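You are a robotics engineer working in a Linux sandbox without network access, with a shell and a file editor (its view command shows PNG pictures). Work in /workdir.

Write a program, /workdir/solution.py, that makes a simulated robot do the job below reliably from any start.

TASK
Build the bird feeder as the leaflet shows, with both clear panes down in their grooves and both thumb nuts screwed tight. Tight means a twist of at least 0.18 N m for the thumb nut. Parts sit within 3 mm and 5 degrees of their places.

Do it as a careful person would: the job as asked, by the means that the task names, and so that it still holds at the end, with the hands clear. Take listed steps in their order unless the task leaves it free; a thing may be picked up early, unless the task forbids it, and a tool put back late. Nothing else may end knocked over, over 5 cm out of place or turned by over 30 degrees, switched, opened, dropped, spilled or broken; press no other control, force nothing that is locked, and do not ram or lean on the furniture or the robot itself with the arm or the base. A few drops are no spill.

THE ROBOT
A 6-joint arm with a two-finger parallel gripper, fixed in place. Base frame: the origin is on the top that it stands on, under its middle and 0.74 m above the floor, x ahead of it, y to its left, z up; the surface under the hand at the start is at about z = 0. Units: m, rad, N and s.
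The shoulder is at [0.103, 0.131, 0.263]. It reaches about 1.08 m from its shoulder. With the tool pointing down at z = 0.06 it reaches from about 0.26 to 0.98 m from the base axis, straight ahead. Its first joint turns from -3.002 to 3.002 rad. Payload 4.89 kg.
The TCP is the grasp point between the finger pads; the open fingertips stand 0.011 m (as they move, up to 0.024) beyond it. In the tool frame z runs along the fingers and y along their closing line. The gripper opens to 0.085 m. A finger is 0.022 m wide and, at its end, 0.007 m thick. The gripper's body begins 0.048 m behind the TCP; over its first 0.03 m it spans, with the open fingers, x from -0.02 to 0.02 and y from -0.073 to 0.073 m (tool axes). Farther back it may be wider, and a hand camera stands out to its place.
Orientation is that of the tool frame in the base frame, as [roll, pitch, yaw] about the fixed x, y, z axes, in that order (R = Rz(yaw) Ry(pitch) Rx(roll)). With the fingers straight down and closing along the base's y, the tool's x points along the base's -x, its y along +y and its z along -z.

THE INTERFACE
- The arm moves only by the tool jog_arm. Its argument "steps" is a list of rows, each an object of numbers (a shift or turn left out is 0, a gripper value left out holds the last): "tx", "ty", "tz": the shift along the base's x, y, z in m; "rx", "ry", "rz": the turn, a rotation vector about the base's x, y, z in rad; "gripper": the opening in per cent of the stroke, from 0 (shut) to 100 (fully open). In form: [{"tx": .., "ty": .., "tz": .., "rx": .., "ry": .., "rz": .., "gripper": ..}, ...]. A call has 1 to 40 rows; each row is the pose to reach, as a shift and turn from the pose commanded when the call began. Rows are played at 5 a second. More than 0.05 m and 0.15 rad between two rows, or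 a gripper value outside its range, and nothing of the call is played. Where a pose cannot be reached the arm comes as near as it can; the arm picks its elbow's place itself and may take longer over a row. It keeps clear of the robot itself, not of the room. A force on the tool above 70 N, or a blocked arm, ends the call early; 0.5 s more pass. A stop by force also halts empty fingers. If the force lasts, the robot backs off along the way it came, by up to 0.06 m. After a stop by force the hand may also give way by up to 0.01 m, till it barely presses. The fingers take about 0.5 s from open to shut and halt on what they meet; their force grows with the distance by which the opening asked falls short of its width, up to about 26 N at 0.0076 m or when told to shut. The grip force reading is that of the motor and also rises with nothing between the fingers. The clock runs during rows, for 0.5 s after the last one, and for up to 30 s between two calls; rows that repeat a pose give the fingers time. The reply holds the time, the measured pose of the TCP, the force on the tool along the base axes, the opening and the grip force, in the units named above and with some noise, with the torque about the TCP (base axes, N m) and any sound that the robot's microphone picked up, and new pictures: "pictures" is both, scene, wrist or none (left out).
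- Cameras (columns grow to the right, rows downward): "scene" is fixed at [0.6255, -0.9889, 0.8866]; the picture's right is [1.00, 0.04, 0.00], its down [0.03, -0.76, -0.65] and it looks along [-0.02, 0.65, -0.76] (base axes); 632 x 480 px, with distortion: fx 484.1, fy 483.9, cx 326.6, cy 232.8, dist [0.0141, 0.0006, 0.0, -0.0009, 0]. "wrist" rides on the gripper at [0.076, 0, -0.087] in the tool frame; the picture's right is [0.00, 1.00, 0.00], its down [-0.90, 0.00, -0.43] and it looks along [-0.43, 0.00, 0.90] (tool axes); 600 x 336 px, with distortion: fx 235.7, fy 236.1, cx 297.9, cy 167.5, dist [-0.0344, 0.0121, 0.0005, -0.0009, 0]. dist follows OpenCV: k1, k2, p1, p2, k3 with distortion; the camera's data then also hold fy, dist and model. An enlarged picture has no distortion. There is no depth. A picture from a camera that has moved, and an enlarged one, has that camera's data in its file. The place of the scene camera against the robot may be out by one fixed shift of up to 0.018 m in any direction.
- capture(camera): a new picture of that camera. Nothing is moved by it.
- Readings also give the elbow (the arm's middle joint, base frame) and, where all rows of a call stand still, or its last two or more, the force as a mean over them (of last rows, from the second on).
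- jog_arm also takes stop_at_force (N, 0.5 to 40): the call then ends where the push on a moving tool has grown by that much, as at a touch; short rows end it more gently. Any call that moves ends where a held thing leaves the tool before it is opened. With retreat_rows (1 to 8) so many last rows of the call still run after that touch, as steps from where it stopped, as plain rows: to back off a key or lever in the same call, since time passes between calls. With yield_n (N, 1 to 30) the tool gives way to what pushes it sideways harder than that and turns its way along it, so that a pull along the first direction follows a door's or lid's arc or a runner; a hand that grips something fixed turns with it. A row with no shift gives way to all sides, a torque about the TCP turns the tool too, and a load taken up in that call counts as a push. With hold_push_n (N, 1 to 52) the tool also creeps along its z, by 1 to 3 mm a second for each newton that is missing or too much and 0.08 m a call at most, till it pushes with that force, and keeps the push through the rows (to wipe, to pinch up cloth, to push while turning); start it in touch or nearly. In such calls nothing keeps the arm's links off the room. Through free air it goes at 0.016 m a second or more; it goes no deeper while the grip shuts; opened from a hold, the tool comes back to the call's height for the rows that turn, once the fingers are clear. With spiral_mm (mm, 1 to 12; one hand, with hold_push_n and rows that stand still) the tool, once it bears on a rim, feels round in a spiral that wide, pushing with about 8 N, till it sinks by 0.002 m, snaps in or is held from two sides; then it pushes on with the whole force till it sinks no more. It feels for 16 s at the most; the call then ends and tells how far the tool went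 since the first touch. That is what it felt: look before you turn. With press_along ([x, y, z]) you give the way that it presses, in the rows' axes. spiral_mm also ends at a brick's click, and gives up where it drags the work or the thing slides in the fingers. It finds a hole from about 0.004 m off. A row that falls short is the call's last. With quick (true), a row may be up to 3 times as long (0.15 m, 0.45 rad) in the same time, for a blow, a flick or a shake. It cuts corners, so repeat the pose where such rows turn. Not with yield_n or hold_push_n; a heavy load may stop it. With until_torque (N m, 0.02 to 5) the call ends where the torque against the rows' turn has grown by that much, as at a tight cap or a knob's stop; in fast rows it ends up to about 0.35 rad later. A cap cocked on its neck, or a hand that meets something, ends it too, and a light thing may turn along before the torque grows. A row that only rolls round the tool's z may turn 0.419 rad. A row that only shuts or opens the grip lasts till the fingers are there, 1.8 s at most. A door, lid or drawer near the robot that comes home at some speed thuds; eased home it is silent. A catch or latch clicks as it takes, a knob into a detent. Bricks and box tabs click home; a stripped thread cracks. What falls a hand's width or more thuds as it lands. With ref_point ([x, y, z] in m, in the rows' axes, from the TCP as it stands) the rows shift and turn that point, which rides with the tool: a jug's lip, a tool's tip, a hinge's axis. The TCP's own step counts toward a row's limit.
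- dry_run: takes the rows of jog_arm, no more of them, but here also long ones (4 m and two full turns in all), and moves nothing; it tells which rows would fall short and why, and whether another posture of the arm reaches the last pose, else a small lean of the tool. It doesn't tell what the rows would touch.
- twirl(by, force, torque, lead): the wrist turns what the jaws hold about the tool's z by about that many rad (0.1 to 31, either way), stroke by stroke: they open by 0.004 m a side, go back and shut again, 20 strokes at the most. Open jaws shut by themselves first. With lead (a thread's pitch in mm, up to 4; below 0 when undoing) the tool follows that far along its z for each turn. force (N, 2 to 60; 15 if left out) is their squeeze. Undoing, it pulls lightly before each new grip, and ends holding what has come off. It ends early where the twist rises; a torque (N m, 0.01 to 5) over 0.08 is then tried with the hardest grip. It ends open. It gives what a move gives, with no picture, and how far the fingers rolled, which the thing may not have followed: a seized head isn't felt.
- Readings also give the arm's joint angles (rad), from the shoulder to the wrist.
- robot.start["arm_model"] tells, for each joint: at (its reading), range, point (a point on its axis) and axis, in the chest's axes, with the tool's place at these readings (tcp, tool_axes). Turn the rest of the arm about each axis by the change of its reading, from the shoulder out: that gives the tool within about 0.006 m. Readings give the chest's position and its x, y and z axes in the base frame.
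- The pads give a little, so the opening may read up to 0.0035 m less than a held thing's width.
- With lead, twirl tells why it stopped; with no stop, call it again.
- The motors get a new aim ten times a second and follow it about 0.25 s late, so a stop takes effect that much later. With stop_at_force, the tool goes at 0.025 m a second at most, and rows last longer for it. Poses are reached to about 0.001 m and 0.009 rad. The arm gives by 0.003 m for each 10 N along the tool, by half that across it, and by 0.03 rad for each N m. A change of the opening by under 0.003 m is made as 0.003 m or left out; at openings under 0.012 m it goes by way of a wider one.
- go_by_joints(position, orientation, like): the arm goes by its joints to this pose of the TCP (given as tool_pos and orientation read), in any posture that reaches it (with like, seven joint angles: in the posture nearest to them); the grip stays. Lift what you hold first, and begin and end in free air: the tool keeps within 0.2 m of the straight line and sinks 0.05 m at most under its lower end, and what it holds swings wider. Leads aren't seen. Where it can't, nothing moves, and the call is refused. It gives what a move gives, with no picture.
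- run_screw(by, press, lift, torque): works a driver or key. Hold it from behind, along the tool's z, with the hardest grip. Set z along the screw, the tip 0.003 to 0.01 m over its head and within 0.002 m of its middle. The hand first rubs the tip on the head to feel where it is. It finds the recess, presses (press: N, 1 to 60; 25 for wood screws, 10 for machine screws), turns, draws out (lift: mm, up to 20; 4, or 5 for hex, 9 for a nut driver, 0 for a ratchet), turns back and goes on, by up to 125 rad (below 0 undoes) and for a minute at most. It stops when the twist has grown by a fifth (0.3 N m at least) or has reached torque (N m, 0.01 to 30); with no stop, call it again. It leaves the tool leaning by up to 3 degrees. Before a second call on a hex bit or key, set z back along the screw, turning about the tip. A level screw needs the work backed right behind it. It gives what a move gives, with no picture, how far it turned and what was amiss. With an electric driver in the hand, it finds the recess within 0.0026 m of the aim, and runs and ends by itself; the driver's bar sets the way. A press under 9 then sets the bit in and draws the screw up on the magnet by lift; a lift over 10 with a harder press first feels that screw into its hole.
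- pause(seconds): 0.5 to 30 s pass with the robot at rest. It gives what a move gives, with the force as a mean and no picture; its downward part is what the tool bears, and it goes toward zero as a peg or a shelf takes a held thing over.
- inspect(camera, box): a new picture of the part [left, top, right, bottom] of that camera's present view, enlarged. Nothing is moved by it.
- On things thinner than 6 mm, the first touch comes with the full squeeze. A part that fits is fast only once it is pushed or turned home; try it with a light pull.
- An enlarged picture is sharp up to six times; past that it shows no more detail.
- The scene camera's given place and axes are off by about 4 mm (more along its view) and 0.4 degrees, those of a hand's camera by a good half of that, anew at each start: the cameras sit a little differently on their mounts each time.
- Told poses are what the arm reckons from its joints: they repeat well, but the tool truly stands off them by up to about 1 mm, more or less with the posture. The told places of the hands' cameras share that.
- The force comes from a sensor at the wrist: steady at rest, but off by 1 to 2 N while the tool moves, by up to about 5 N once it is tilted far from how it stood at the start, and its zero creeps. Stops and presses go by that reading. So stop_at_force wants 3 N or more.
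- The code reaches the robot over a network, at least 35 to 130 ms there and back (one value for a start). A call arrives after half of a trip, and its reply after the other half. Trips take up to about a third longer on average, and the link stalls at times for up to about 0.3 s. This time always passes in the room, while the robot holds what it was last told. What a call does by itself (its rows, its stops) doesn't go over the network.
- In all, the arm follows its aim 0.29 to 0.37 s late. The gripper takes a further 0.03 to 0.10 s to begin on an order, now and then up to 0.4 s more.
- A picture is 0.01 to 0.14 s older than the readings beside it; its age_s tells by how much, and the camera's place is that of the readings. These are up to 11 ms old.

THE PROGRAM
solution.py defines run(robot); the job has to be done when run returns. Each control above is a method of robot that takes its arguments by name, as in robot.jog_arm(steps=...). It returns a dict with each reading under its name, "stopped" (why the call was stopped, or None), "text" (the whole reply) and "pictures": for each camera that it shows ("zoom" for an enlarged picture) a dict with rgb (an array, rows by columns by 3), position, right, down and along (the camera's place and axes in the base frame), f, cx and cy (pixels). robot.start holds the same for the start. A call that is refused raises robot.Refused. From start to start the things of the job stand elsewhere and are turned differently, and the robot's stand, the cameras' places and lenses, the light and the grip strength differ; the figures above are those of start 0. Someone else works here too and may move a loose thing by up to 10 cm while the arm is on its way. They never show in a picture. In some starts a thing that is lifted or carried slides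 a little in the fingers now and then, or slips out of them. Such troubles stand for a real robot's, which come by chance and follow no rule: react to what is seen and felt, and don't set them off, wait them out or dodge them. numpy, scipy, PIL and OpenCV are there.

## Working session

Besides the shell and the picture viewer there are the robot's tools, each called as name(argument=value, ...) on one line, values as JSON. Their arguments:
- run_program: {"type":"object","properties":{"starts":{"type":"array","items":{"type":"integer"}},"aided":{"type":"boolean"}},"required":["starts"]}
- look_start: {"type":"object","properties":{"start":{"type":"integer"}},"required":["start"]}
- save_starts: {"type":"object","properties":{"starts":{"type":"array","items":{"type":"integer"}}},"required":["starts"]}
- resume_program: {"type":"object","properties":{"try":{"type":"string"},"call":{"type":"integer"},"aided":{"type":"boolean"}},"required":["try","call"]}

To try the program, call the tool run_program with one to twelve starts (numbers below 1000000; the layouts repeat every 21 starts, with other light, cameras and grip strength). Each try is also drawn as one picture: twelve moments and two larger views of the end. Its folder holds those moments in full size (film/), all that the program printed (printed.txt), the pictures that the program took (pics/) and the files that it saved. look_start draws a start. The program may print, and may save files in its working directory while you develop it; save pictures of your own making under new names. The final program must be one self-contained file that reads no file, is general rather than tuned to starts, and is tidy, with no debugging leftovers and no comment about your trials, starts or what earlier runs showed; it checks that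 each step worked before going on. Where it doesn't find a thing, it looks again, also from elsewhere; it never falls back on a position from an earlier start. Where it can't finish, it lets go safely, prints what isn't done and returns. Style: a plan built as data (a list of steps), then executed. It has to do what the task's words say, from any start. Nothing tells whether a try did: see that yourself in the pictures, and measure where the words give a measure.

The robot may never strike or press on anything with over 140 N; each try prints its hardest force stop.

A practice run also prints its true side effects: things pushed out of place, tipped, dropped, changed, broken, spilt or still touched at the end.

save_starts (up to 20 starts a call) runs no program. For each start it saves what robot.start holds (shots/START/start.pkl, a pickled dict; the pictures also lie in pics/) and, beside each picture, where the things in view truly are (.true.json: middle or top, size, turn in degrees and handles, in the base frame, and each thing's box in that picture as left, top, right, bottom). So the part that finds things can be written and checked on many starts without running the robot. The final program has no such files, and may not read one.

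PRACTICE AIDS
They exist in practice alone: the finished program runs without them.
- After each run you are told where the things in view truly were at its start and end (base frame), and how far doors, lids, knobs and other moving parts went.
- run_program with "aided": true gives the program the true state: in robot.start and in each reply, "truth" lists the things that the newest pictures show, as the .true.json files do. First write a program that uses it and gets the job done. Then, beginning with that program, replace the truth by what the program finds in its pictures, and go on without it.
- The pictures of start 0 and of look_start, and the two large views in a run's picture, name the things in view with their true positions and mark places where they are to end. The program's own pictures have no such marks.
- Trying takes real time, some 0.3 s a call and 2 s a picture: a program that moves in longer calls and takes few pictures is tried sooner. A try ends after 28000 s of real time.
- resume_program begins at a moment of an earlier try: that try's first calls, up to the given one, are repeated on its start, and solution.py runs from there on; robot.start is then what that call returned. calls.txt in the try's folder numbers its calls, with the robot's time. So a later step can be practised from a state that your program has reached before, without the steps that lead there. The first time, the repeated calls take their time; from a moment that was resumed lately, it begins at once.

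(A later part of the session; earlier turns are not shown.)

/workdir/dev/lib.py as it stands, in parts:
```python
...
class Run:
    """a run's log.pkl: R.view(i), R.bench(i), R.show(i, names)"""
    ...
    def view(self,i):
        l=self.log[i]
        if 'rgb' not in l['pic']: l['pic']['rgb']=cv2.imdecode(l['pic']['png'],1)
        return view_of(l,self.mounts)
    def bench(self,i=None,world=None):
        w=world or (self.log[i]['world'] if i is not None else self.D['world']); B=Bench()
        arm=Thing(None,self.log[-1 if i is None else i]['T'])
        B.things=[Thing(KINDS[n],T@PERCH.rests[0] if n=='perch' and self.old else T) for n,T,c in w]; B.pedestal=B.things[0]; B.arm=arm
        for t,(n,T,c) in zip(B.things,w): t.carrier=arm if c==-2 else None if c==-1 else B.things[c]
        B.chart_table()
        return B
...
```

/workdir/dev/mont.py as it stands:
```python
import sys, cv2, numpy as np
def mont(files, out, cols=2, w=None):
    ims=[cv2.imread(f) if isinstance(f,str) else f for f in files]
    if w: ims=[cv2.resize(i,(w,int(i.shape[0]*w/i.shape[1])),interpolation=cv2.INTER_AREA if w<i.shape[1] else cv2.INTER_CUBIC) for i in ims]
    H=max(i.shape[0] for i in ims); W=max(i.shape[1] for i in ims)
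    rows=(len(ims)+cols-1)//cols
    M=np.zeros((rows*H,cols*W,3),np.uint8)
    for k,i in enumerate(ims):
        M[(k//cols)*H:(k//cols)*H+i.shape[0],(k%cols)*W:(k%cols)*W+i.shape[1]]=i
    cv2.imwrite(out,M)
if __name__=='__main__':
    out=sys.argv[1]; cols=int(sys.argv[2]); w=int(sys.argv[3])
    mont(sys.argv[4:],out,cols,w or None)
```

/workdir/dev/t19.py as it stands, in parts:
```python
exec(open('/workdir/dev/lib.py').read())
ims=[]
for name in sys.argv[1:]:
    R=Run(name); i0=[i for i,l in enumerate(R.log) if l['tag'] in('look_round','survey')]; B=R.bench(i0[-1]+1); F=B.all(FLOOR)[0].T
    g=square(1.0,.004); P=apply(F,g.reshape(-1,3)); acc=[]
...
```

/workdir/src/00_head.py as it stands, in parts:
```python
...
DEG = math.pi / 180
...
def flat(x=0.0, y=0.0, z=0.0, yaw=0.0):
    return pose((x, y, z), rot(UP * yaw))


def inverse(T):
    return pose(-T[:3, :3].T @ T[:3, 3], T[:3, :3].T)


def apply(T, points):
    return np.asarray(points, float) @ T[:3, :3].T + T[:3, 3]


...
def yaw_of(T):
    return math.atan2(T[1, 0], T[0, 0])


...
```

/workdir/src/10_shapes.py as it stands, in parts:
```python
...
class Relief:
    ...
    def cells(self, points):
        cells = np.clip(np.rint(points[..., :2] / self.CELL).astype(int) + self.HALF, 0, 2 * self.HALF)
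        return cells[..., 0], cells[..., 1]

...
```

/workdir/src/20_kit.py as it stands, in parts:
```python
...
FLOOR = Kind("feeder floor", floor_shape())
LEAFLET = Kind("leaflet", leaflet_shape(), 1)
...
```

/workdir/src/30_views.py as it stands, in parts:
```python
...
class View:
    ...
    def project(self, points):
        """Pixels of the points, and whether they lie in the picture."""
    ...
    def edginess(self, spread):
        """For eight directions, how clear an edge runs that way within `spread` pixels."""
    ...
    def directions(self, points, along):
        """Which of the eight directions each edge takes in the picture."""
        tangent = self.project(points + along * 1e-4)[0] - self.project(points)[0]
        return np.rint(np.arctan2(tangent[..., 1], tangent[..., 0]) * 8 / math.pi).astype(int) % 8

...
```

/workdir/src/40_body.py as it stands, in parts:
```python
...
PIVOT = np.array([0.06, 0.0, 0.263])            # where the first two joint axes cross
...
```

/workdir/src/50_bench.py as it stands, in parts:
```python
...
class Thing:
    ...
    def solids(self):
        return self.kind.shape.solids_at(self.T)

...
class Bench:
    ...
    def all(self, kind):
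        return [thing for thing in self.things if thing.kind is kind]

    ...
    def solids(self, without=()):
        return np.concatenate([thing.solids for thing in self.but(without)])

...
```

View /workdir/dev/o.png

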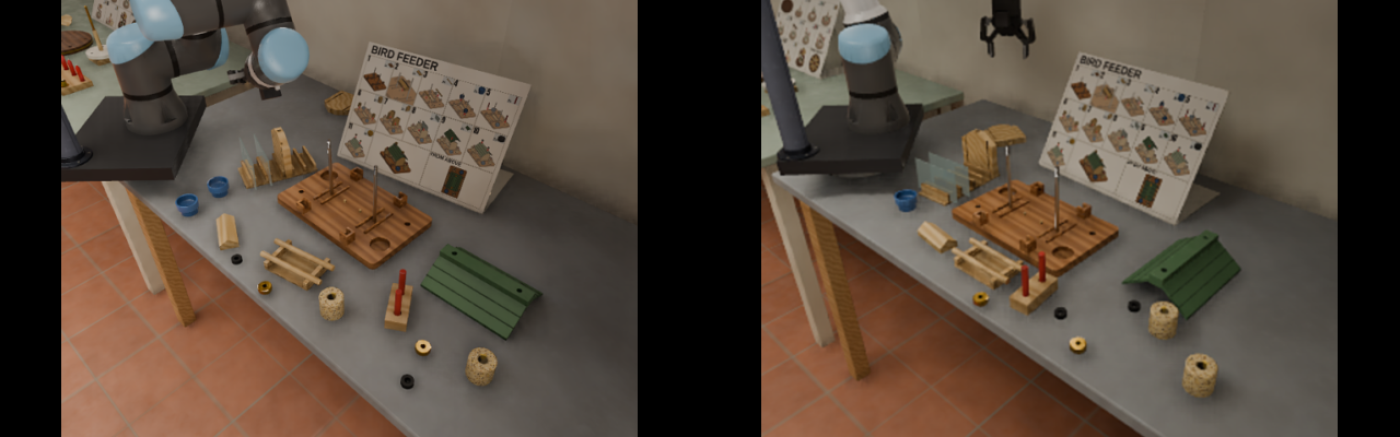

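```bash
cd /workdir; cat > dev/t20.py <<'E'
exec(open('/workdir/dev/lib.py').read())
def line_search(views,B,F,ys,side):
    """best straight edge at z=0: side 'y' lines along x"""
    best=[]; sol=B.solids()
    for yaw in np.arange(-16,17,1)*DEG:
        G=F@flat(yaw=yaw+(math.pi/2 if side=='x' else 0)); t=np.linspace(-.6,.6,60) if side=='y' else np.linspace(-.3,.3,40)
        P=apply(G,np.stack([*np.meshgrid(t,ys),np.zeros((len(ys),len(t)))],-1)); tot=np.zeros(len(ys)); n=np.zeros(len(ys))
        for v in views:
            s=v.project(P)[1]; e=v.edginess(2)[(v.directions(P,G[:3,0]),*v.cells(P))].astype(float)
            tot+=(e*s).sum(1); n+=s.sum(1)
        sc=tot/np.maximum(n,60); best.append((sc.max(),yaw/DEG,ys[sc.argmax()]))
    return max(best)
for name in sys.argv[1:]:
    R=Run(name); i0=[i for i,l in enumerate(R.log) if l['tag'] in('look_round','survey') and not l['zoom']]; B=R.bench(i0[-1]+2); F=B.all(FLOOR)[0].T; V=[R.view(i) for i in i0]
    L=inverse(F)@B.all(LEAFLET)[0].T
    if L[1,3]<0: F=F@flat(yaw=math.pi); L=inverse(F)@B.all(LEAFLET)[0].T
    o=[line_search(V,B,F,np.arange(a,b,.003),s) for a,b,s in ((-.5,-.2,'y'),(.3,.6,'y'),(-.95,-.5,'x'),(.5,.95,'x'))]
    G=F@flat(yaw=o[0][1]*DEG); lb=apply(inverse(G),B.all(LEAFLET)[0].skin)[:,1].max()
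    print(name,' | '.join('%.2f %3.0f %6.3f'%x for x in o),'leaflet yaw %.0f back %.3f'%(yaw_of(L)/DEG,lb),'pivot',apply(inverse(G),PIVOT)[:2],flush=True)
E
python3 dev/t20.py 021_start21 021_start24 021_start27 021_start29 021_start30 021_start33 021_start34 021_start38 021_start39 023_start22 023_start26 023_start35 019_start7 019_start15 019_start16 019_start19
```

```text
021_start21 0.62   9 -0.305 | 0.35   8  0.564 | 0.59   9 -0.716 | 0.43   3  0.695 leaflet yaw 7 back 0.355 pivot [-0.54 -0.16]
021_start24 0.44  -6 -0.305 | 0.23   3  0.336 | 0.56  -5 -0.704 | 0.19 -13  0.773 leaflet yaw 2 back 0.387 pivot [-0.55 -0.17]
021_start27 0.51 -14 -0.296 | 0.29 -14  0.423 | 0.64 -14 -0.725 | 0.19  -4  0.866 leaflet yaw -19 back 0.400 pivot [-0.53 -0.11]
021_start29 0.62   0 -0.302 | 0.29  -7  0.447 | 0.50   0 -0.704 | 0.43  -3  0.701 leaflet yaw -8 back 0.392 pivot [-0.55 -0.11]
021_start30 0.57  -6 -0.284 | 0.27 -16  0.336 | 0.49  -5 -0.671 | 0.42 -10  0.833 leaflet yaw -14 back 0.399 pivot [-0.58 -0.15]
021_start33 0.59  12 -0.302 | 0.25  12  0.423 | 0.34  11 -0.680 | 0.46   2  0.947 leaflet yaw 13 back 0.360 pivot [-0.56  0.  ]
021_start34 0.55  -6 -0.302 | 0.27  -3  0.438 | 0.62  -5 -0.734 | 0.36  -6  0.758 leaflet yaw -7 back 0.355 pivot [-0.52 -0.16]
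021_start38 0.65   1 -0.305 | 0.25   3  0.477 | 0.51   1 -0.734 | 0.40   1  0.662 leaflet yaw 2 back 0.347 pivot [-0.52 -0.24]
021_start39 0.65   0 -0.269 | 0.26   3  0.483 | 0.52   1 -0.695 | 0.28  -9  0.503 leaflet yaw 3 back 0.395 pivot [-0.56 -0.03]
023_start22 0.57   1 -0.308 | 0.29  10  0.498 | 0.45   2 -0.713 | 0.39   0  0.677 leaflet yaw 5 back 0.346 pivot [-0.54 -0.17]
023_start26 0.48 -11 -0.287 | 0.27 -13  0.444 | 0.67 -10 -0.731 | 0.35 -16  0.770 leaflet yaw -13 back 0.377 pivot [-0.52 -0.23]
023_start35 0.59   2 -0.263 | 0.28  -4  0.405 | 0.43   2 -0.731 | 0.38  -6  0.695 leaflet yaw -1 back 0.413 pivot [-0.52 -0.01]
019_start7 0.57  -2 -0.287 | 0.24   2  0.396 | 0.54  -2 -0.698 | 0.33   0  0.524 leaflet yaw 2 back 0.348 pivot [-0.56 -0.09]
019_start15 0.58  -4 -0.269 | 0.36  -2  0.462 | 0.66  -4 -0.725 | 0.29  -6  0.677 leaflet yaw -3 back 0.402 pivot [-0.53 -0.13]
019_start16 0.56   1 -0.266 | 0.38   2  0.549 | 0.50   1 -0.674 | 0.44   0  0.821 leaflet yaw 3 back 0.363 pivot [-0.58 -0.13]
019_start19 0.47  -1 -0.317 | 0.30  -6  0.483 | 0.55  -2 -0.689 | 0.23   3  0.797 leaflet yaw -5 back 0.351 pivot [-0.57 -0.12]
```

```bash
cd /workdir; ls; wc -l src/*.py
```

```text
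dev
exp
pics
runs
shots
solution.py
src
src_019
src_v1
start0
   127 src/00_head.py
   185 src/10_shapes.py
   158 src/20_kit.py
   235 src/30_views.py
   167 src/35_search.py
    93 src/40_body.py
    93 src/45_arm.py
   147 src/50_bench.py
    51 src/55_plan.py
    67 src/60_routes.py
   170 src/65_grips.py
    57 src/67_shifts.py
   302 src/70_survey.py
   373 src/80_build.py
  2225 total
```

```bash
cd /workdir; cat src/00_head.py src/10_shapes.py src/20_kit.py
```

```text
"""Builds the bird feeder of the leaflet with a six-joint arm, a parallel gripper and two cameras."""
import copy
import math
from dataclasses import dataclass
from functools import cache, cached_property
from itertools import chain, islice, product

import cv2
import numpy as np
from scipy import ndimage
from scipy.spatial.transform import Rotation

MM = 0.001
DEG = math.pi / 180
UP = np.array([0.0, 0.0, 1.0])


class Trouble(Exception):
    """A step did not work out; the message says what was seen or felt."""


# ---------------------------------------------------------------- geometry

def unit(v):
    v = np.asarray(v, float)
    return v / np.maximum(np.linalg.norm(v, axis=-1, keepdims=True), 1e-12)


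def rot(vector):
    return cv2.Rodrigues(np.asarray(vector, float))[0]


def rotvec(matrix):
    return Rotation.from_matrix(matrix).as_rotvec()


def pose(position=(0, 0, 0), turn=None):
    T = np.eye(4)
    T[:3, 3] = position
    if turn is not None:
        T[:3, :3] = turn
    return T


def flat(x=0.0, y=0.0, z=0.0, yaw=0.0):
    return pose((x, y, z), rot(UP * yaw))


def inverse(T):
    return pose(-T[:3, :3].T @ T[:3, 3], T[:3, :3].T)


def apply(T, points):
    return np.asarray(points, float) @ T[:3, :3].T + T[:3, 3]


def shifted(T, by):
    return pose(T[:3, 3] + by, T[:3, :3])


def at_height(T, height):
    return shifted(T, UP * (height - T[2, 3]))


def twisted(T, twist):
    """T after a shift and a turn in its own axes."""
    return T @ pose(twist[:3], rot(twist[3:]))


def yaw_of(T):
    return math.atan2(T[1, 0], T[0, 0])


def tilt_of(T):
    return math.acos(np.clip(T[2, 2], -1, 1))


def levelled(T):
    return flat(T[0, 3], T[1, 3], 0, yaw_of(T))


def wrap(angle, period=2 * math.pi):
    return (angle + period / 2) % period - period / 2


def heading(angle):
    return np.array([math.cos(angle), math.sin(angle), 0.0])


def apart(A, B):
    """Distance and angle between two poses."""
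    cosine = (np.sum(A[:3, :3] * B[:3, :3]) - 1) / 2
    return math.dist(A[:3, 3], B[:3, 3]), math.acos(min(max(cosine, -1), 1))


def between(A, B, share):
    turn = rot(rotvec(B[:3, :3] @ A[:3, :3].T) * share)
    return pose(A[:3, 3] + (B[:3, 3] - A[:3, 3]) * share, turn @ A[:3, :3])


def straight(A, B, step=0.045, turn=0.135):
    """Poses from A (left out) to B, at most so far apart."""
    distance, angle = apart(A, B)
    count = max(1, math.ceil(max(distance / step, angle / turn)))
    return [between(A, B, (i + 1) / count) for i in range(count)]


def hand(position, facing, lean=0.0):
    """Tool pose with the fingers down, the camera looking toward `facing`, the fingertips leaning that way."""
    ahead = heading(facing)
    side = np.cross(UP, ahead)
    return pose(position, rot(-side * lean) @ np.column_stack([-ahead, side, -UP]))


def thinned(rows, most):
    return np.asarray(rows)[np.linspace(0, len(rows) - 1, min(most, len(rows))).astype(int)]


def square(radius, step):
    """Level offsets on a grid."""
    ticks = np.arange(-math.ceil(radius / step), math.ceil(radius / step) + 1) * step
    return np.stack([*np.meshgrid(ticks, ticks, indexing="ij"), np.zeros((len(ticks),) * 2)], -1)


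def leeway(x, y, z, roll, pitch, yaw):
    """How far a pose may plausibly be off, given in mm and degrees."""
    return np.array([x * MM, y * MM, z * MM, roll * DEG, pitch * DEG, yaw * DEG])


# ---------------------------------------------------------------- shapes

ALONG_X = np.array([[0.0, 0, 1], [1, 0, 0], [0, 1, 0]])
ALONG_Y = np.array([[1.0, 0, 0], [0, 0, -1], [0, 1, 0]])
FACES = 18
NO_SOLIDS = np.zeros((0, FACES, 4))


class Shape:
    """Convex solids and the edges that show on them. Sizes are given in mm and kept in m."""

    def __init__(self, colour=None, spacing=3.0):
        self.colour, self.spacing = colour, spacing
        self.solids = NO_SOLIDS                     # outward normal and offset of each face
        self.edges = np.zeros((0, 7))               # point, direction, signed radius of a round flank
        self.skin = np.zeros((0, 3))                # points all over the surface
        self.paint = {}                             # colour: points that show it

    def line(self, a, b, radius=0.0):
        a, b = np.array(a, float), np.array(b, float)
        count = max(1, int(np.linalg.norm(b - a) / self.spacing + 0.37))
        points = a + (b - a) * ((np.arange(count) + 0.5) / count)[:, None]
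        rest = np.tile([*unit(b - a), radius * MM], (count, 1))
        self.edges = np.vstack([self.edges, np.hstack([points * MM, rest])])
        return self

    def path(self, *points):
            self.line(a, b)
        return self

    def ring(self, centre, radius, axes=np.eye(3), count=None):
        count = count or max(16, int(2 * math.pi * radius / self.spacing))
        angles = (np.arange(count) + 0.5) * 2 * math.pi / count
        out = np.column_stack([np.cos(angles), np.sin(angles), np.zeros(count)])
        rows = [(out @ axes.T * radius + centre) * MM, np.cross(UP, out) @ axes.T, np.zeros((count, 1))]
        self.edges = np.vstack([self.edges, np.hstack(rows)])
        return self

    def prism(self, outline, low, high, axes=np.eye(3), edges=True, painted=True):
        """A convex, anticlockwise outline drawn out along the third of the axes."""
        outline = np.array(outline, float)
        foot, top = (np.column_stack([outline, np.full(len(outline), h)]) @ axes.T for h in (low, high))
        normals = unit(np.cross(np.roll(foot, -1, 0) - foot, axes[:, 2]))
        faces = [[*n, n @ p * MM] for n, p in zip(normals, foot)]
        faces += [[*-axes[:, 2], -low * MM]] + [[*axes[:, 2], high * MM]] * (FACES - 1 - len(outline))
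        self.solids = np.concatenate([self.solids, [faces]])
        middle = (foot.mean(0) + top.mean(0)) / 2
        skin = []
        for i in range(len(outline)):
            if edges:
                self.line(foot[i - 1], foot[i]).line(top[i - 1], top[i]).line(foot[i], top[i])
            across = np.linspace(foot[i - 1], foot[i], int(np.linalg.norm(foot[i] - foot[i - 1]) / 9) + 1, False)
            for rise in np.linspace(0, high - low, int((high - low) / 9) + 2):
                skin.append(across + rise * axes[:, 2])
            skin += [(across + foot.mean(0)) / 2 + rise * axes[:, 2] for rise in (0, high - low)]
        skin = np.vstack(skin)
        self.skin = np.vstack([self.skin, skin * MM])
        if painted:
            some = skin[np.random.default_rng(0).permutation(len(skin))[:40]]
            self.painted(self.colour, (middle + 0.75 * (some - middle)) * MM)
        return self

    def box(self, x, y, z, **how):
        (x0, x1), (y0, y1) = sorted(x), sorted(y)
        return self.prism([(x0, y0), (x1, y0), (x1, y1), (x0, y1)], *z, **how)

    def cylinder(self, centre, radius, low, high, axes=np.eye(3), rims=(0, 1), flanks=True, painted=True):
        angles = np.arange(FACES - 2) * 2 * math.pi / (FACES - 2)
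        outline = np.column_stack([np.cos(angles), np.sin(angles)]) * radius + centre
        self.prism(outline, low, high, axes, edges=False, painted=painted)
        ends = [axes @ (*centre, h) for h in (low, high)]
        for rim in rims:
            self.ring(ends[rim], radius, axes)
        return self.line(*ends, radius).line(*ends, -radius) if flanks else self

    def turned(self, radius, height, chamfer, **how):
        """An upright cylinder with both rims chamfered."""
        self.cylinder((0, 0), radius, chamfer, height - chamfer, **how)
        self.skin = np.vstack([self.skin, [(0, 0, 0), (0, 0, height * MM)]])
        return self

    def add(self, other, T):
        edges = np.hstack([apply(T, other.edges[:, :3]), other.edges[:, 3:6] @ T[:3, :3].T, other.edges[:, 6:]])
        self.edges = np.vstack([self.edges, edges])
        self.solids = np.concatenate([self.solids, other.solids_at(T)])
        self.skin = np.vstack([self.skin, apply(T, other.skin)])
        for colour, points in other.paint.items():
            self.painted(colour, apply(T, points))
        return self

    def painted(self, colour, points):
        self.paint[colour] = np.vstack([self.paint.get(colour, points[:0]), points])

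    @cached_property
    def bounds(self):
        return self.skin.min(0), self.skin.max(0)

    @cached_property
    def middle(self):
        return sum(self.bounds) / 2

    @cached_property
    def radius(self):
        return np.linalg.norm(self.skin - self.middle, axis=1).max()

    def footprint(self, T):
        return cv2.convexHull(apply(T, self.skin)[:, :2].astype(np.float32) * 1000)

    def solids_at(self, T):
        normals = self.solids[..., :3] @ T[:3, :3].T
        return np.concatenate([normals, (self.solids[..., 3] + normals @ T[:3, 3])[..., None]], -1)


def outline(edges, T, eye):
    """Edge points and their directions at one pose or at many, with round flanks as seen from the eye."""
    turn, radius = np.swapaxes(T[..., :3, :3], -1, -2), edges[:, 6:]
    points, along = edges[:, :3] @ turn + T[..., None, :3, 3], edges[:, 3:6] @ turn
    if not radius.any():
        return points, along
    toward = eye - points
    toward -= along * np.sum(toward * along, -1, keepdims=True)
    near = np.minimum(abs(radius) / np.maximum(np.linalg.norm(toward, axis=-1, keepdims=True), 1e-9), 1)
    toward = unit(toward)
    return points + abs(radius) * near * toward + radius * np.sqrt(1 - near ** 2) * np.cross(along, toward), along


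def crossed(eye, points, solids, grow):
    """For each solid and point, whether the way from the eye to the point runs through the grown solid."""
    room = (solids[..., 3] + grow - solids[..., :3] @ eye).astype(np.float32)[..., None]
    speed = (solids[..., :3] @ (points - eye).T).astype(np.float32)
    when = room / np.where(abs(speed) < 1e-9, np.float32(1e-9), speed)
    enter = np.where(speed <= -1e-9, when, 0).max(1)
    leave = np.where(speed > -1e-9, when, 1).min(1)
    return np.maximum(enter, 0) < np.minimum(leave, 1)


def hidden(eye, points, solids, grow=-0.3 * MM):
    """Which of the points the solids hide from the eye."""
    if not len(solids) or not len(points):
        return np.zeros(len(points), bool)
    if len(points) > 1500:
        return np.concatenate([hidden(eye, some, solids, grow) for some in np.array_split(points, 2)])
    middle = points.mean(0, keepdims=True)
    near = crossed(eye, middle, solids, np.linalg.norm(points - middle, axis=1).max() + max(grow, 0))[:, 0]
    return crossed(eye, points, solids[near], grow).any(0)


def distances(points, solids):
    """How far each point is outside the nearest solid (never more than the true distance)."""
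    if not len(solids) or not len(points):
        return np.ones(len(points))
    return (solids[..., :3] @ points.T - solids[..., 3:]).max(1).min(0)


class Relief:
    """The height of what stands on the table, on a grid, with everything made `margin` wider."""
    CELL, HALF = 4 * MM, 330

    def __init__(self, things, margin=0.0):
        self.heights = np.zeros((2 * self.HALF + 1,) * 2, np.float32)
        for thing in things:
            cells = self.cells(thing.skin)
            window = tuple(slice(max(k.min() - 1, 0), min(k.max() + 2, len(self.heights))) for k in cells)
            places = (np.moveaxis(np.mgrid[window], 0, -1) - self.HALF) * self.CELL
            for faces in thing.kind.shape.solids_at(thing.T):
                slope, rise = faces[:, :2], np.where(abs(faces[:, 2]) < 1e-6, 1e-6, faces[:, 2])
                levels = (faces[:, 3] + np.linalg.norm(slope, axis=1) * self.CELL / 2 - places @ slope.T) / rise
                top, bottom = levels[..., rise > 0].min(-1), levels[..., rise < 0].max(-1)
                self.heights[window] = np.maximum(self.heights[window], np.where(top > bottom, top, 0))
        disc = cv2.getStructuringElement(cv2.MORPH_ELLIPSE, (2 * round(margin / self.CELL) + 1,) * 2)
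        self.heights = cv2.dilate(self.heights, disc)

    def cells(self, points):
        cells = np.clip(np.rint(points[..., :2] / self.CELL).astype(int) + self.HALF, 0, 2 * self.HALF)
        return cells[..., 0], cells[..., 1]

    def under(self, points):
        return self.heights[self.cells(points)]

    def sunk(self, points):
        """How far a set of points has to rise to be above everything."""
        return np.max(self.under(points) - points[..., 2], -1)


# ---------------------------------------------------------------- the kit

def floor_shape():
    s = Shape("brown", 4).box((-160, 160), (-100, 100), (0, 18), edges=False)
    for k in (1, -1):
        s.line((-148, 100 * k, 18), (148, 100 * k, 18)).line((160 * k, -88, 18), (160 * k, 88, 18))
        s.cylinder((70 * k, 0), 3.9, 18, 168, rims=(1,), painted=False)
        s.cylinder((25 * k, 0), 3, 18, 24, rims=(1,), flanks=False, painted=False)
        s.box((54.7 * k, 60.5 * k), (-45, 45), (18, 24), painted=False)
        s.box((79.5 * k, 85.4 * k), (-45, 45), (18, 24), painted=False)
        s.ring((128 * k, 45 * k, 18), 6.1).ring((128 * k, -45 * k, 18), 21.1)
        for j in (1, -1):
            for x, y, top in (((60.3, 82), (72.8, 78.3), 41.7), ((60.3, 82), (91.5, 97.6), 41.7),
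                              ((76, 82), (78.3, 91.5), 41.7), ((60.3, 76), (78.3, 91.5), 30)):
                s.box(np.multiply(x, k), np.multiply(y, j), (18, top), painted=False)
    return s


def leaflet_shape():
    """The leaning sheet with its printed grid, and the room behind it."""
    s = Shape(spacing=10)
    rise = np.array([0, math.sin(30 * DEG), math.cos(30 * DEG)])
    s.prism([(0.5, 0), (190, 0), (154, 266)], -213, 213, ALONG_X, edges=False, painted=False)
    lines = [((-213, v), (213, v)) for v in (0, 7, 96, 186, 274, 307)]
    lines += [((u, 0), (u, 307)) for u in (-213, 213)] + [((u, 7), (u, 274)) for u in (-205, -123, 41, 205)]
    lines += [((u, 96), (u, 274)) for u in (-41, 123)]
    for ends in lines:
        s.line(*[(u, 0, 0) + rise * v for u, v in ends])
    return s


def gable_shape():
    """The grooves are in the face toward +y."""
    s = Shape("wood").prism([(-50, 0), (50, 0), (50, 85), (14, 110), (-14, 110), (-50, 85)], -9, 9, ALONG_Y)
    for k in (1, -1):
        near, far = (33.8 * k, 96.3), (38.2 * k, 93.2)
        s.path((near[0], 9, 20), *[(x, y, z) for (x, z), y in ((near, 9), (near, 4), (far, 4), (far, 9))],
               (far[0], 9, 20))
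    return s.ring((0, 0, 110), 4.4)


def roof_shape():
    s = Shape("green").box((-95, 95), (-14, 14), (38.3, 58))
    s.prism([(14, 38.3), (68, 0), (70.2, 7.2), (14, 45.5)], -95, 95, ALONG_X, edges=False)
    s.prism([(-68, 0), (-14, 38.3), (-14, 45.5), (-70.2, 7.2)], -95, 95, ALONG_X, edges=False)
    for k in (1, -1):
        s.path((95, 14 * k, 45.5), (95, 70.2 * k, 7.2), (-95, 70.2 * k, 7.2), (-95, 14 * k, 45.5), (95, 14 * k, 45.5))
        s.ring((70 * k, 0, 58), 4.4)
    return s


def perch_rack_shape():
    s = Shape("wood").box((-55, 55), (-40, 40), (0, 4))
    for x in ((-55, -45), (45, 55)):
        for y in ((-40, -28.3), (-15.7, 15.7), (28.3, 40)):
            s.box(x, y, (4, 21.3))
    return s


def peg_block_shape():
    return Shape("wood").box((-45, 45), (-20, 20), (0, 25)).ring((24, 0, 25), 7.3).ring((-24, 0, 25), 7.3)


def stand_shape():
    s = Shape("wood").box((-45, 45), (-95, 95), (0, 6))
    for slot, half in ((-72, 9.8), (-15, 9.8), (35, 2.3), (75, 2.3)):
        for k in (1, -1):
            s.box((-45, 45), (slot + k * half, slot + k * (half + 6.8)), (6, 26), painted=False)
    return s


def round_shapes():
    perch, peg = Shape("wood").turned(6, 150, 1.2, rims=()), Shape("red", 2).turned(6, 80, 1.2)
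    dish = Shape("blue").cylinder((0, 0), 24.8, 17, 33.7).cylinder((0, 0), 20.6, 0, 17, rims=(0,))
    roll, washer = Shape("wood", 1.5).turned(23.1, 45, 2), Shape("black", 1.5).turned(11, 9, 0.15)
    nut = Shape("brass", 1.5).cylinder((0, 0), 13.5, 5.8, 15.2, rims=(0,)).cylinder((0, 0), 8, 0, 6, painted=False)
    rings = ((perch, 4.8, (0, 150)), (peg, 4.9, (0, 80)), (dish, 21.6, (33.7,)), (roll, 7.6, (1.9, 43.1)),
             (washer, 4.45, (0.6, 8.4)), (nut, 12.65, (16,)), (nut, 4.8, (0, 16)))
    for shape, radius, heights in rings:
        for height in heights:
            shape.ring((0, 0, height), radius)
    return perch, dish, peg, roll, washer, nut


@dataclass
class Pinch:
    """Where the fingers may close on a part, in mm."""
    point: tuple
    width: float
    depth: float                # how far the fingertips may go beyond the point
    axis: tuple = (0, 1, 0)


@dataclass(eq=False)
class Kind:
    """A sort of thing. Its origin is under its middle when its z is up."""
    name: str
    shape: Shape
    turns: int = 2              # it looks the same at this many turns about z; 0 if it is round
    pinches: tuple = ()         # the best first
    lies: tuple = ((0, 0),)     # roll and pitch at which it can rest, the usual one first
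    flips: bool = False         # it looks the same upside down
    propped: int = 0            # so many of its lies need its holder
    holds: tuple = ()           # (kind, pose) of what a holder comes with

    @cached_property
    def rests(self):
        """For each of its lies, its pose on the table with its middle over the origin."""
        turns = Rotation.from_euler("xy", self.lies, degrees=True).as_matrix()
        return [pose([*-(R @ self.shape.middle)[:2], -np.min(self.shape.skin @ R[2])], R) for R in turns]

    @cached_property
    def likes(self):
        """The turns after which it looks the same."""
        turns = [flat(yaw=yaw) for yaw in np.linspace(0, 2 * math.pi, self.turns or 24, endpoint=False)]
        over = pose(2 * self.shape.middle, rot((math.pi, 0, 0)))
        return np.array(turns + [T @ over for T in turns] * self.flips)

    def nearest(self, T, like):
        """Of the poses in which it looks as at T, the one turned nearest to `like`."""
        T = min(T @ self.likes, key=lambda U: apart(U, like)[1])
        return T if self.turns else T @ flat(yaw=yaw_of(inverse(T) @ like))


def along_z(width, depth, *heights):
    return tuple(Pinch((0, 0, height), width, depth) for height in heights)


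UPRIGHT, LYING, ON_ITS_SIDE, UPSIDE_DOWN = (0, 0), (0, 90), (90, 0), (180, 0)
ROUND = dict(zip(("perch", "dish", "peg", "roll", "washer", "nut"), round_shapes()))

WEDGE = Kind("seed wedge", Shape("wood").prism([(-20, 0), (20, 0), (20, 12), (0, 26), (-20, 12)], -45, 45, ALONG_X), 2,
             (Pinch((22, 0, 7.5), 40, 4), Pinch((0, 0, 7.5), 40, 4), Pinch((20, 0, 13), 26, 6, UP)),
             (UPRIGHT, LYING, ON_ITS_SIDE, (145, 0)))
PERCH = Kind("perch", ROUND["perch"], 0, along_z(12, 8, 75, 45, 20), (LYING,), True)
DISH = Kind("water dish", ROUND["dish"], 0, along_z(50, 8, 26, 21) + along_z(41, 4, 7), (UPRIGHT, LYING, UPSIDE_DOWN))
PEG = Kind("suet peg", ROUND["peg"], 0, along_z(12, 10, 68, 45), (UPRIGHT, LYING), True, 1)
ROLL = Kind("suet roll", ROUND["roll"], 0, along_z(46, 11, 30), (UPRIGHT, LYING), True)
GABLE = Kind("gable", gable_shape(), 1,
             (Pinch((0, 0, 98), 18, 10), *(Pinch((k * x, 0, z), 18, 10) for x, z in ((38, 76), (38, 40), (38, 14))
                                           for k in (1, -1)), Pinch((0, 0, 12), 18, 10)),
             (UPRIGHT, LYING, (0, -90), ON_ITS_SIDE, (-90, 0)))
PANE = Kind("pane", Shape("glass").box((-65, 65), (-1.5, 1.5), (0, 76)), 2,
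            (Pinch((0, 0, 66), 3, 10), Pinch((45, 0, 62), 3, 10), Pinch((53, 0, 38), 3, 10),
             Pinch((0, 0, 38), 76, 1.2, UP), Pinch((30, 0, 38), 76, 1.2, UP)), (UPRIGHT, LYING, ON_ITS_SIDE), True, 2)
ROOF = Kind("roof", roof_shape(), 2, (Pinch((0, 0, 52), 28, 5), Pinch((35, 0, 52), 28, 5)))
WASHER = Kind("washer", ROUND["washer"], 0, along_z(22, 5, 6.5), (UPRIGHT, LYING), True)
NUT = Kind("thumb nut", ROUND["nut"], 0, along_z(27, 5, 11, 8), (UPRIGHT, LYING, UPSIDE_DOWN))

FLOOR = Kind("feeder floor", floor_shape())
LEAFLET = Kind("leaflet", leaflet_shape(), 1)
PEG_BLOCK = Kind("peg block", peg_block_shape(), holds=tuple((PEG, flat(x * MM, 0, 5 * MM)) for x in (24, -24)))
PERCH_RACK = Kind("perch rack", perch_rack_shape(),
                  holds=tuple((PERCH, flat(0, y * MM, 14 * MM) @ PERCH.rests[0]) for y in (22, -22)))
STAND = Kind("gable stand", stand_shape(), 1, holds=tuple(
    (kind, flat(0, y * MM, 6 * MM)) for kind, y in ((GABLE, -72), (GABLE, -15), (PANE, 35), (PANE, 75))))
```

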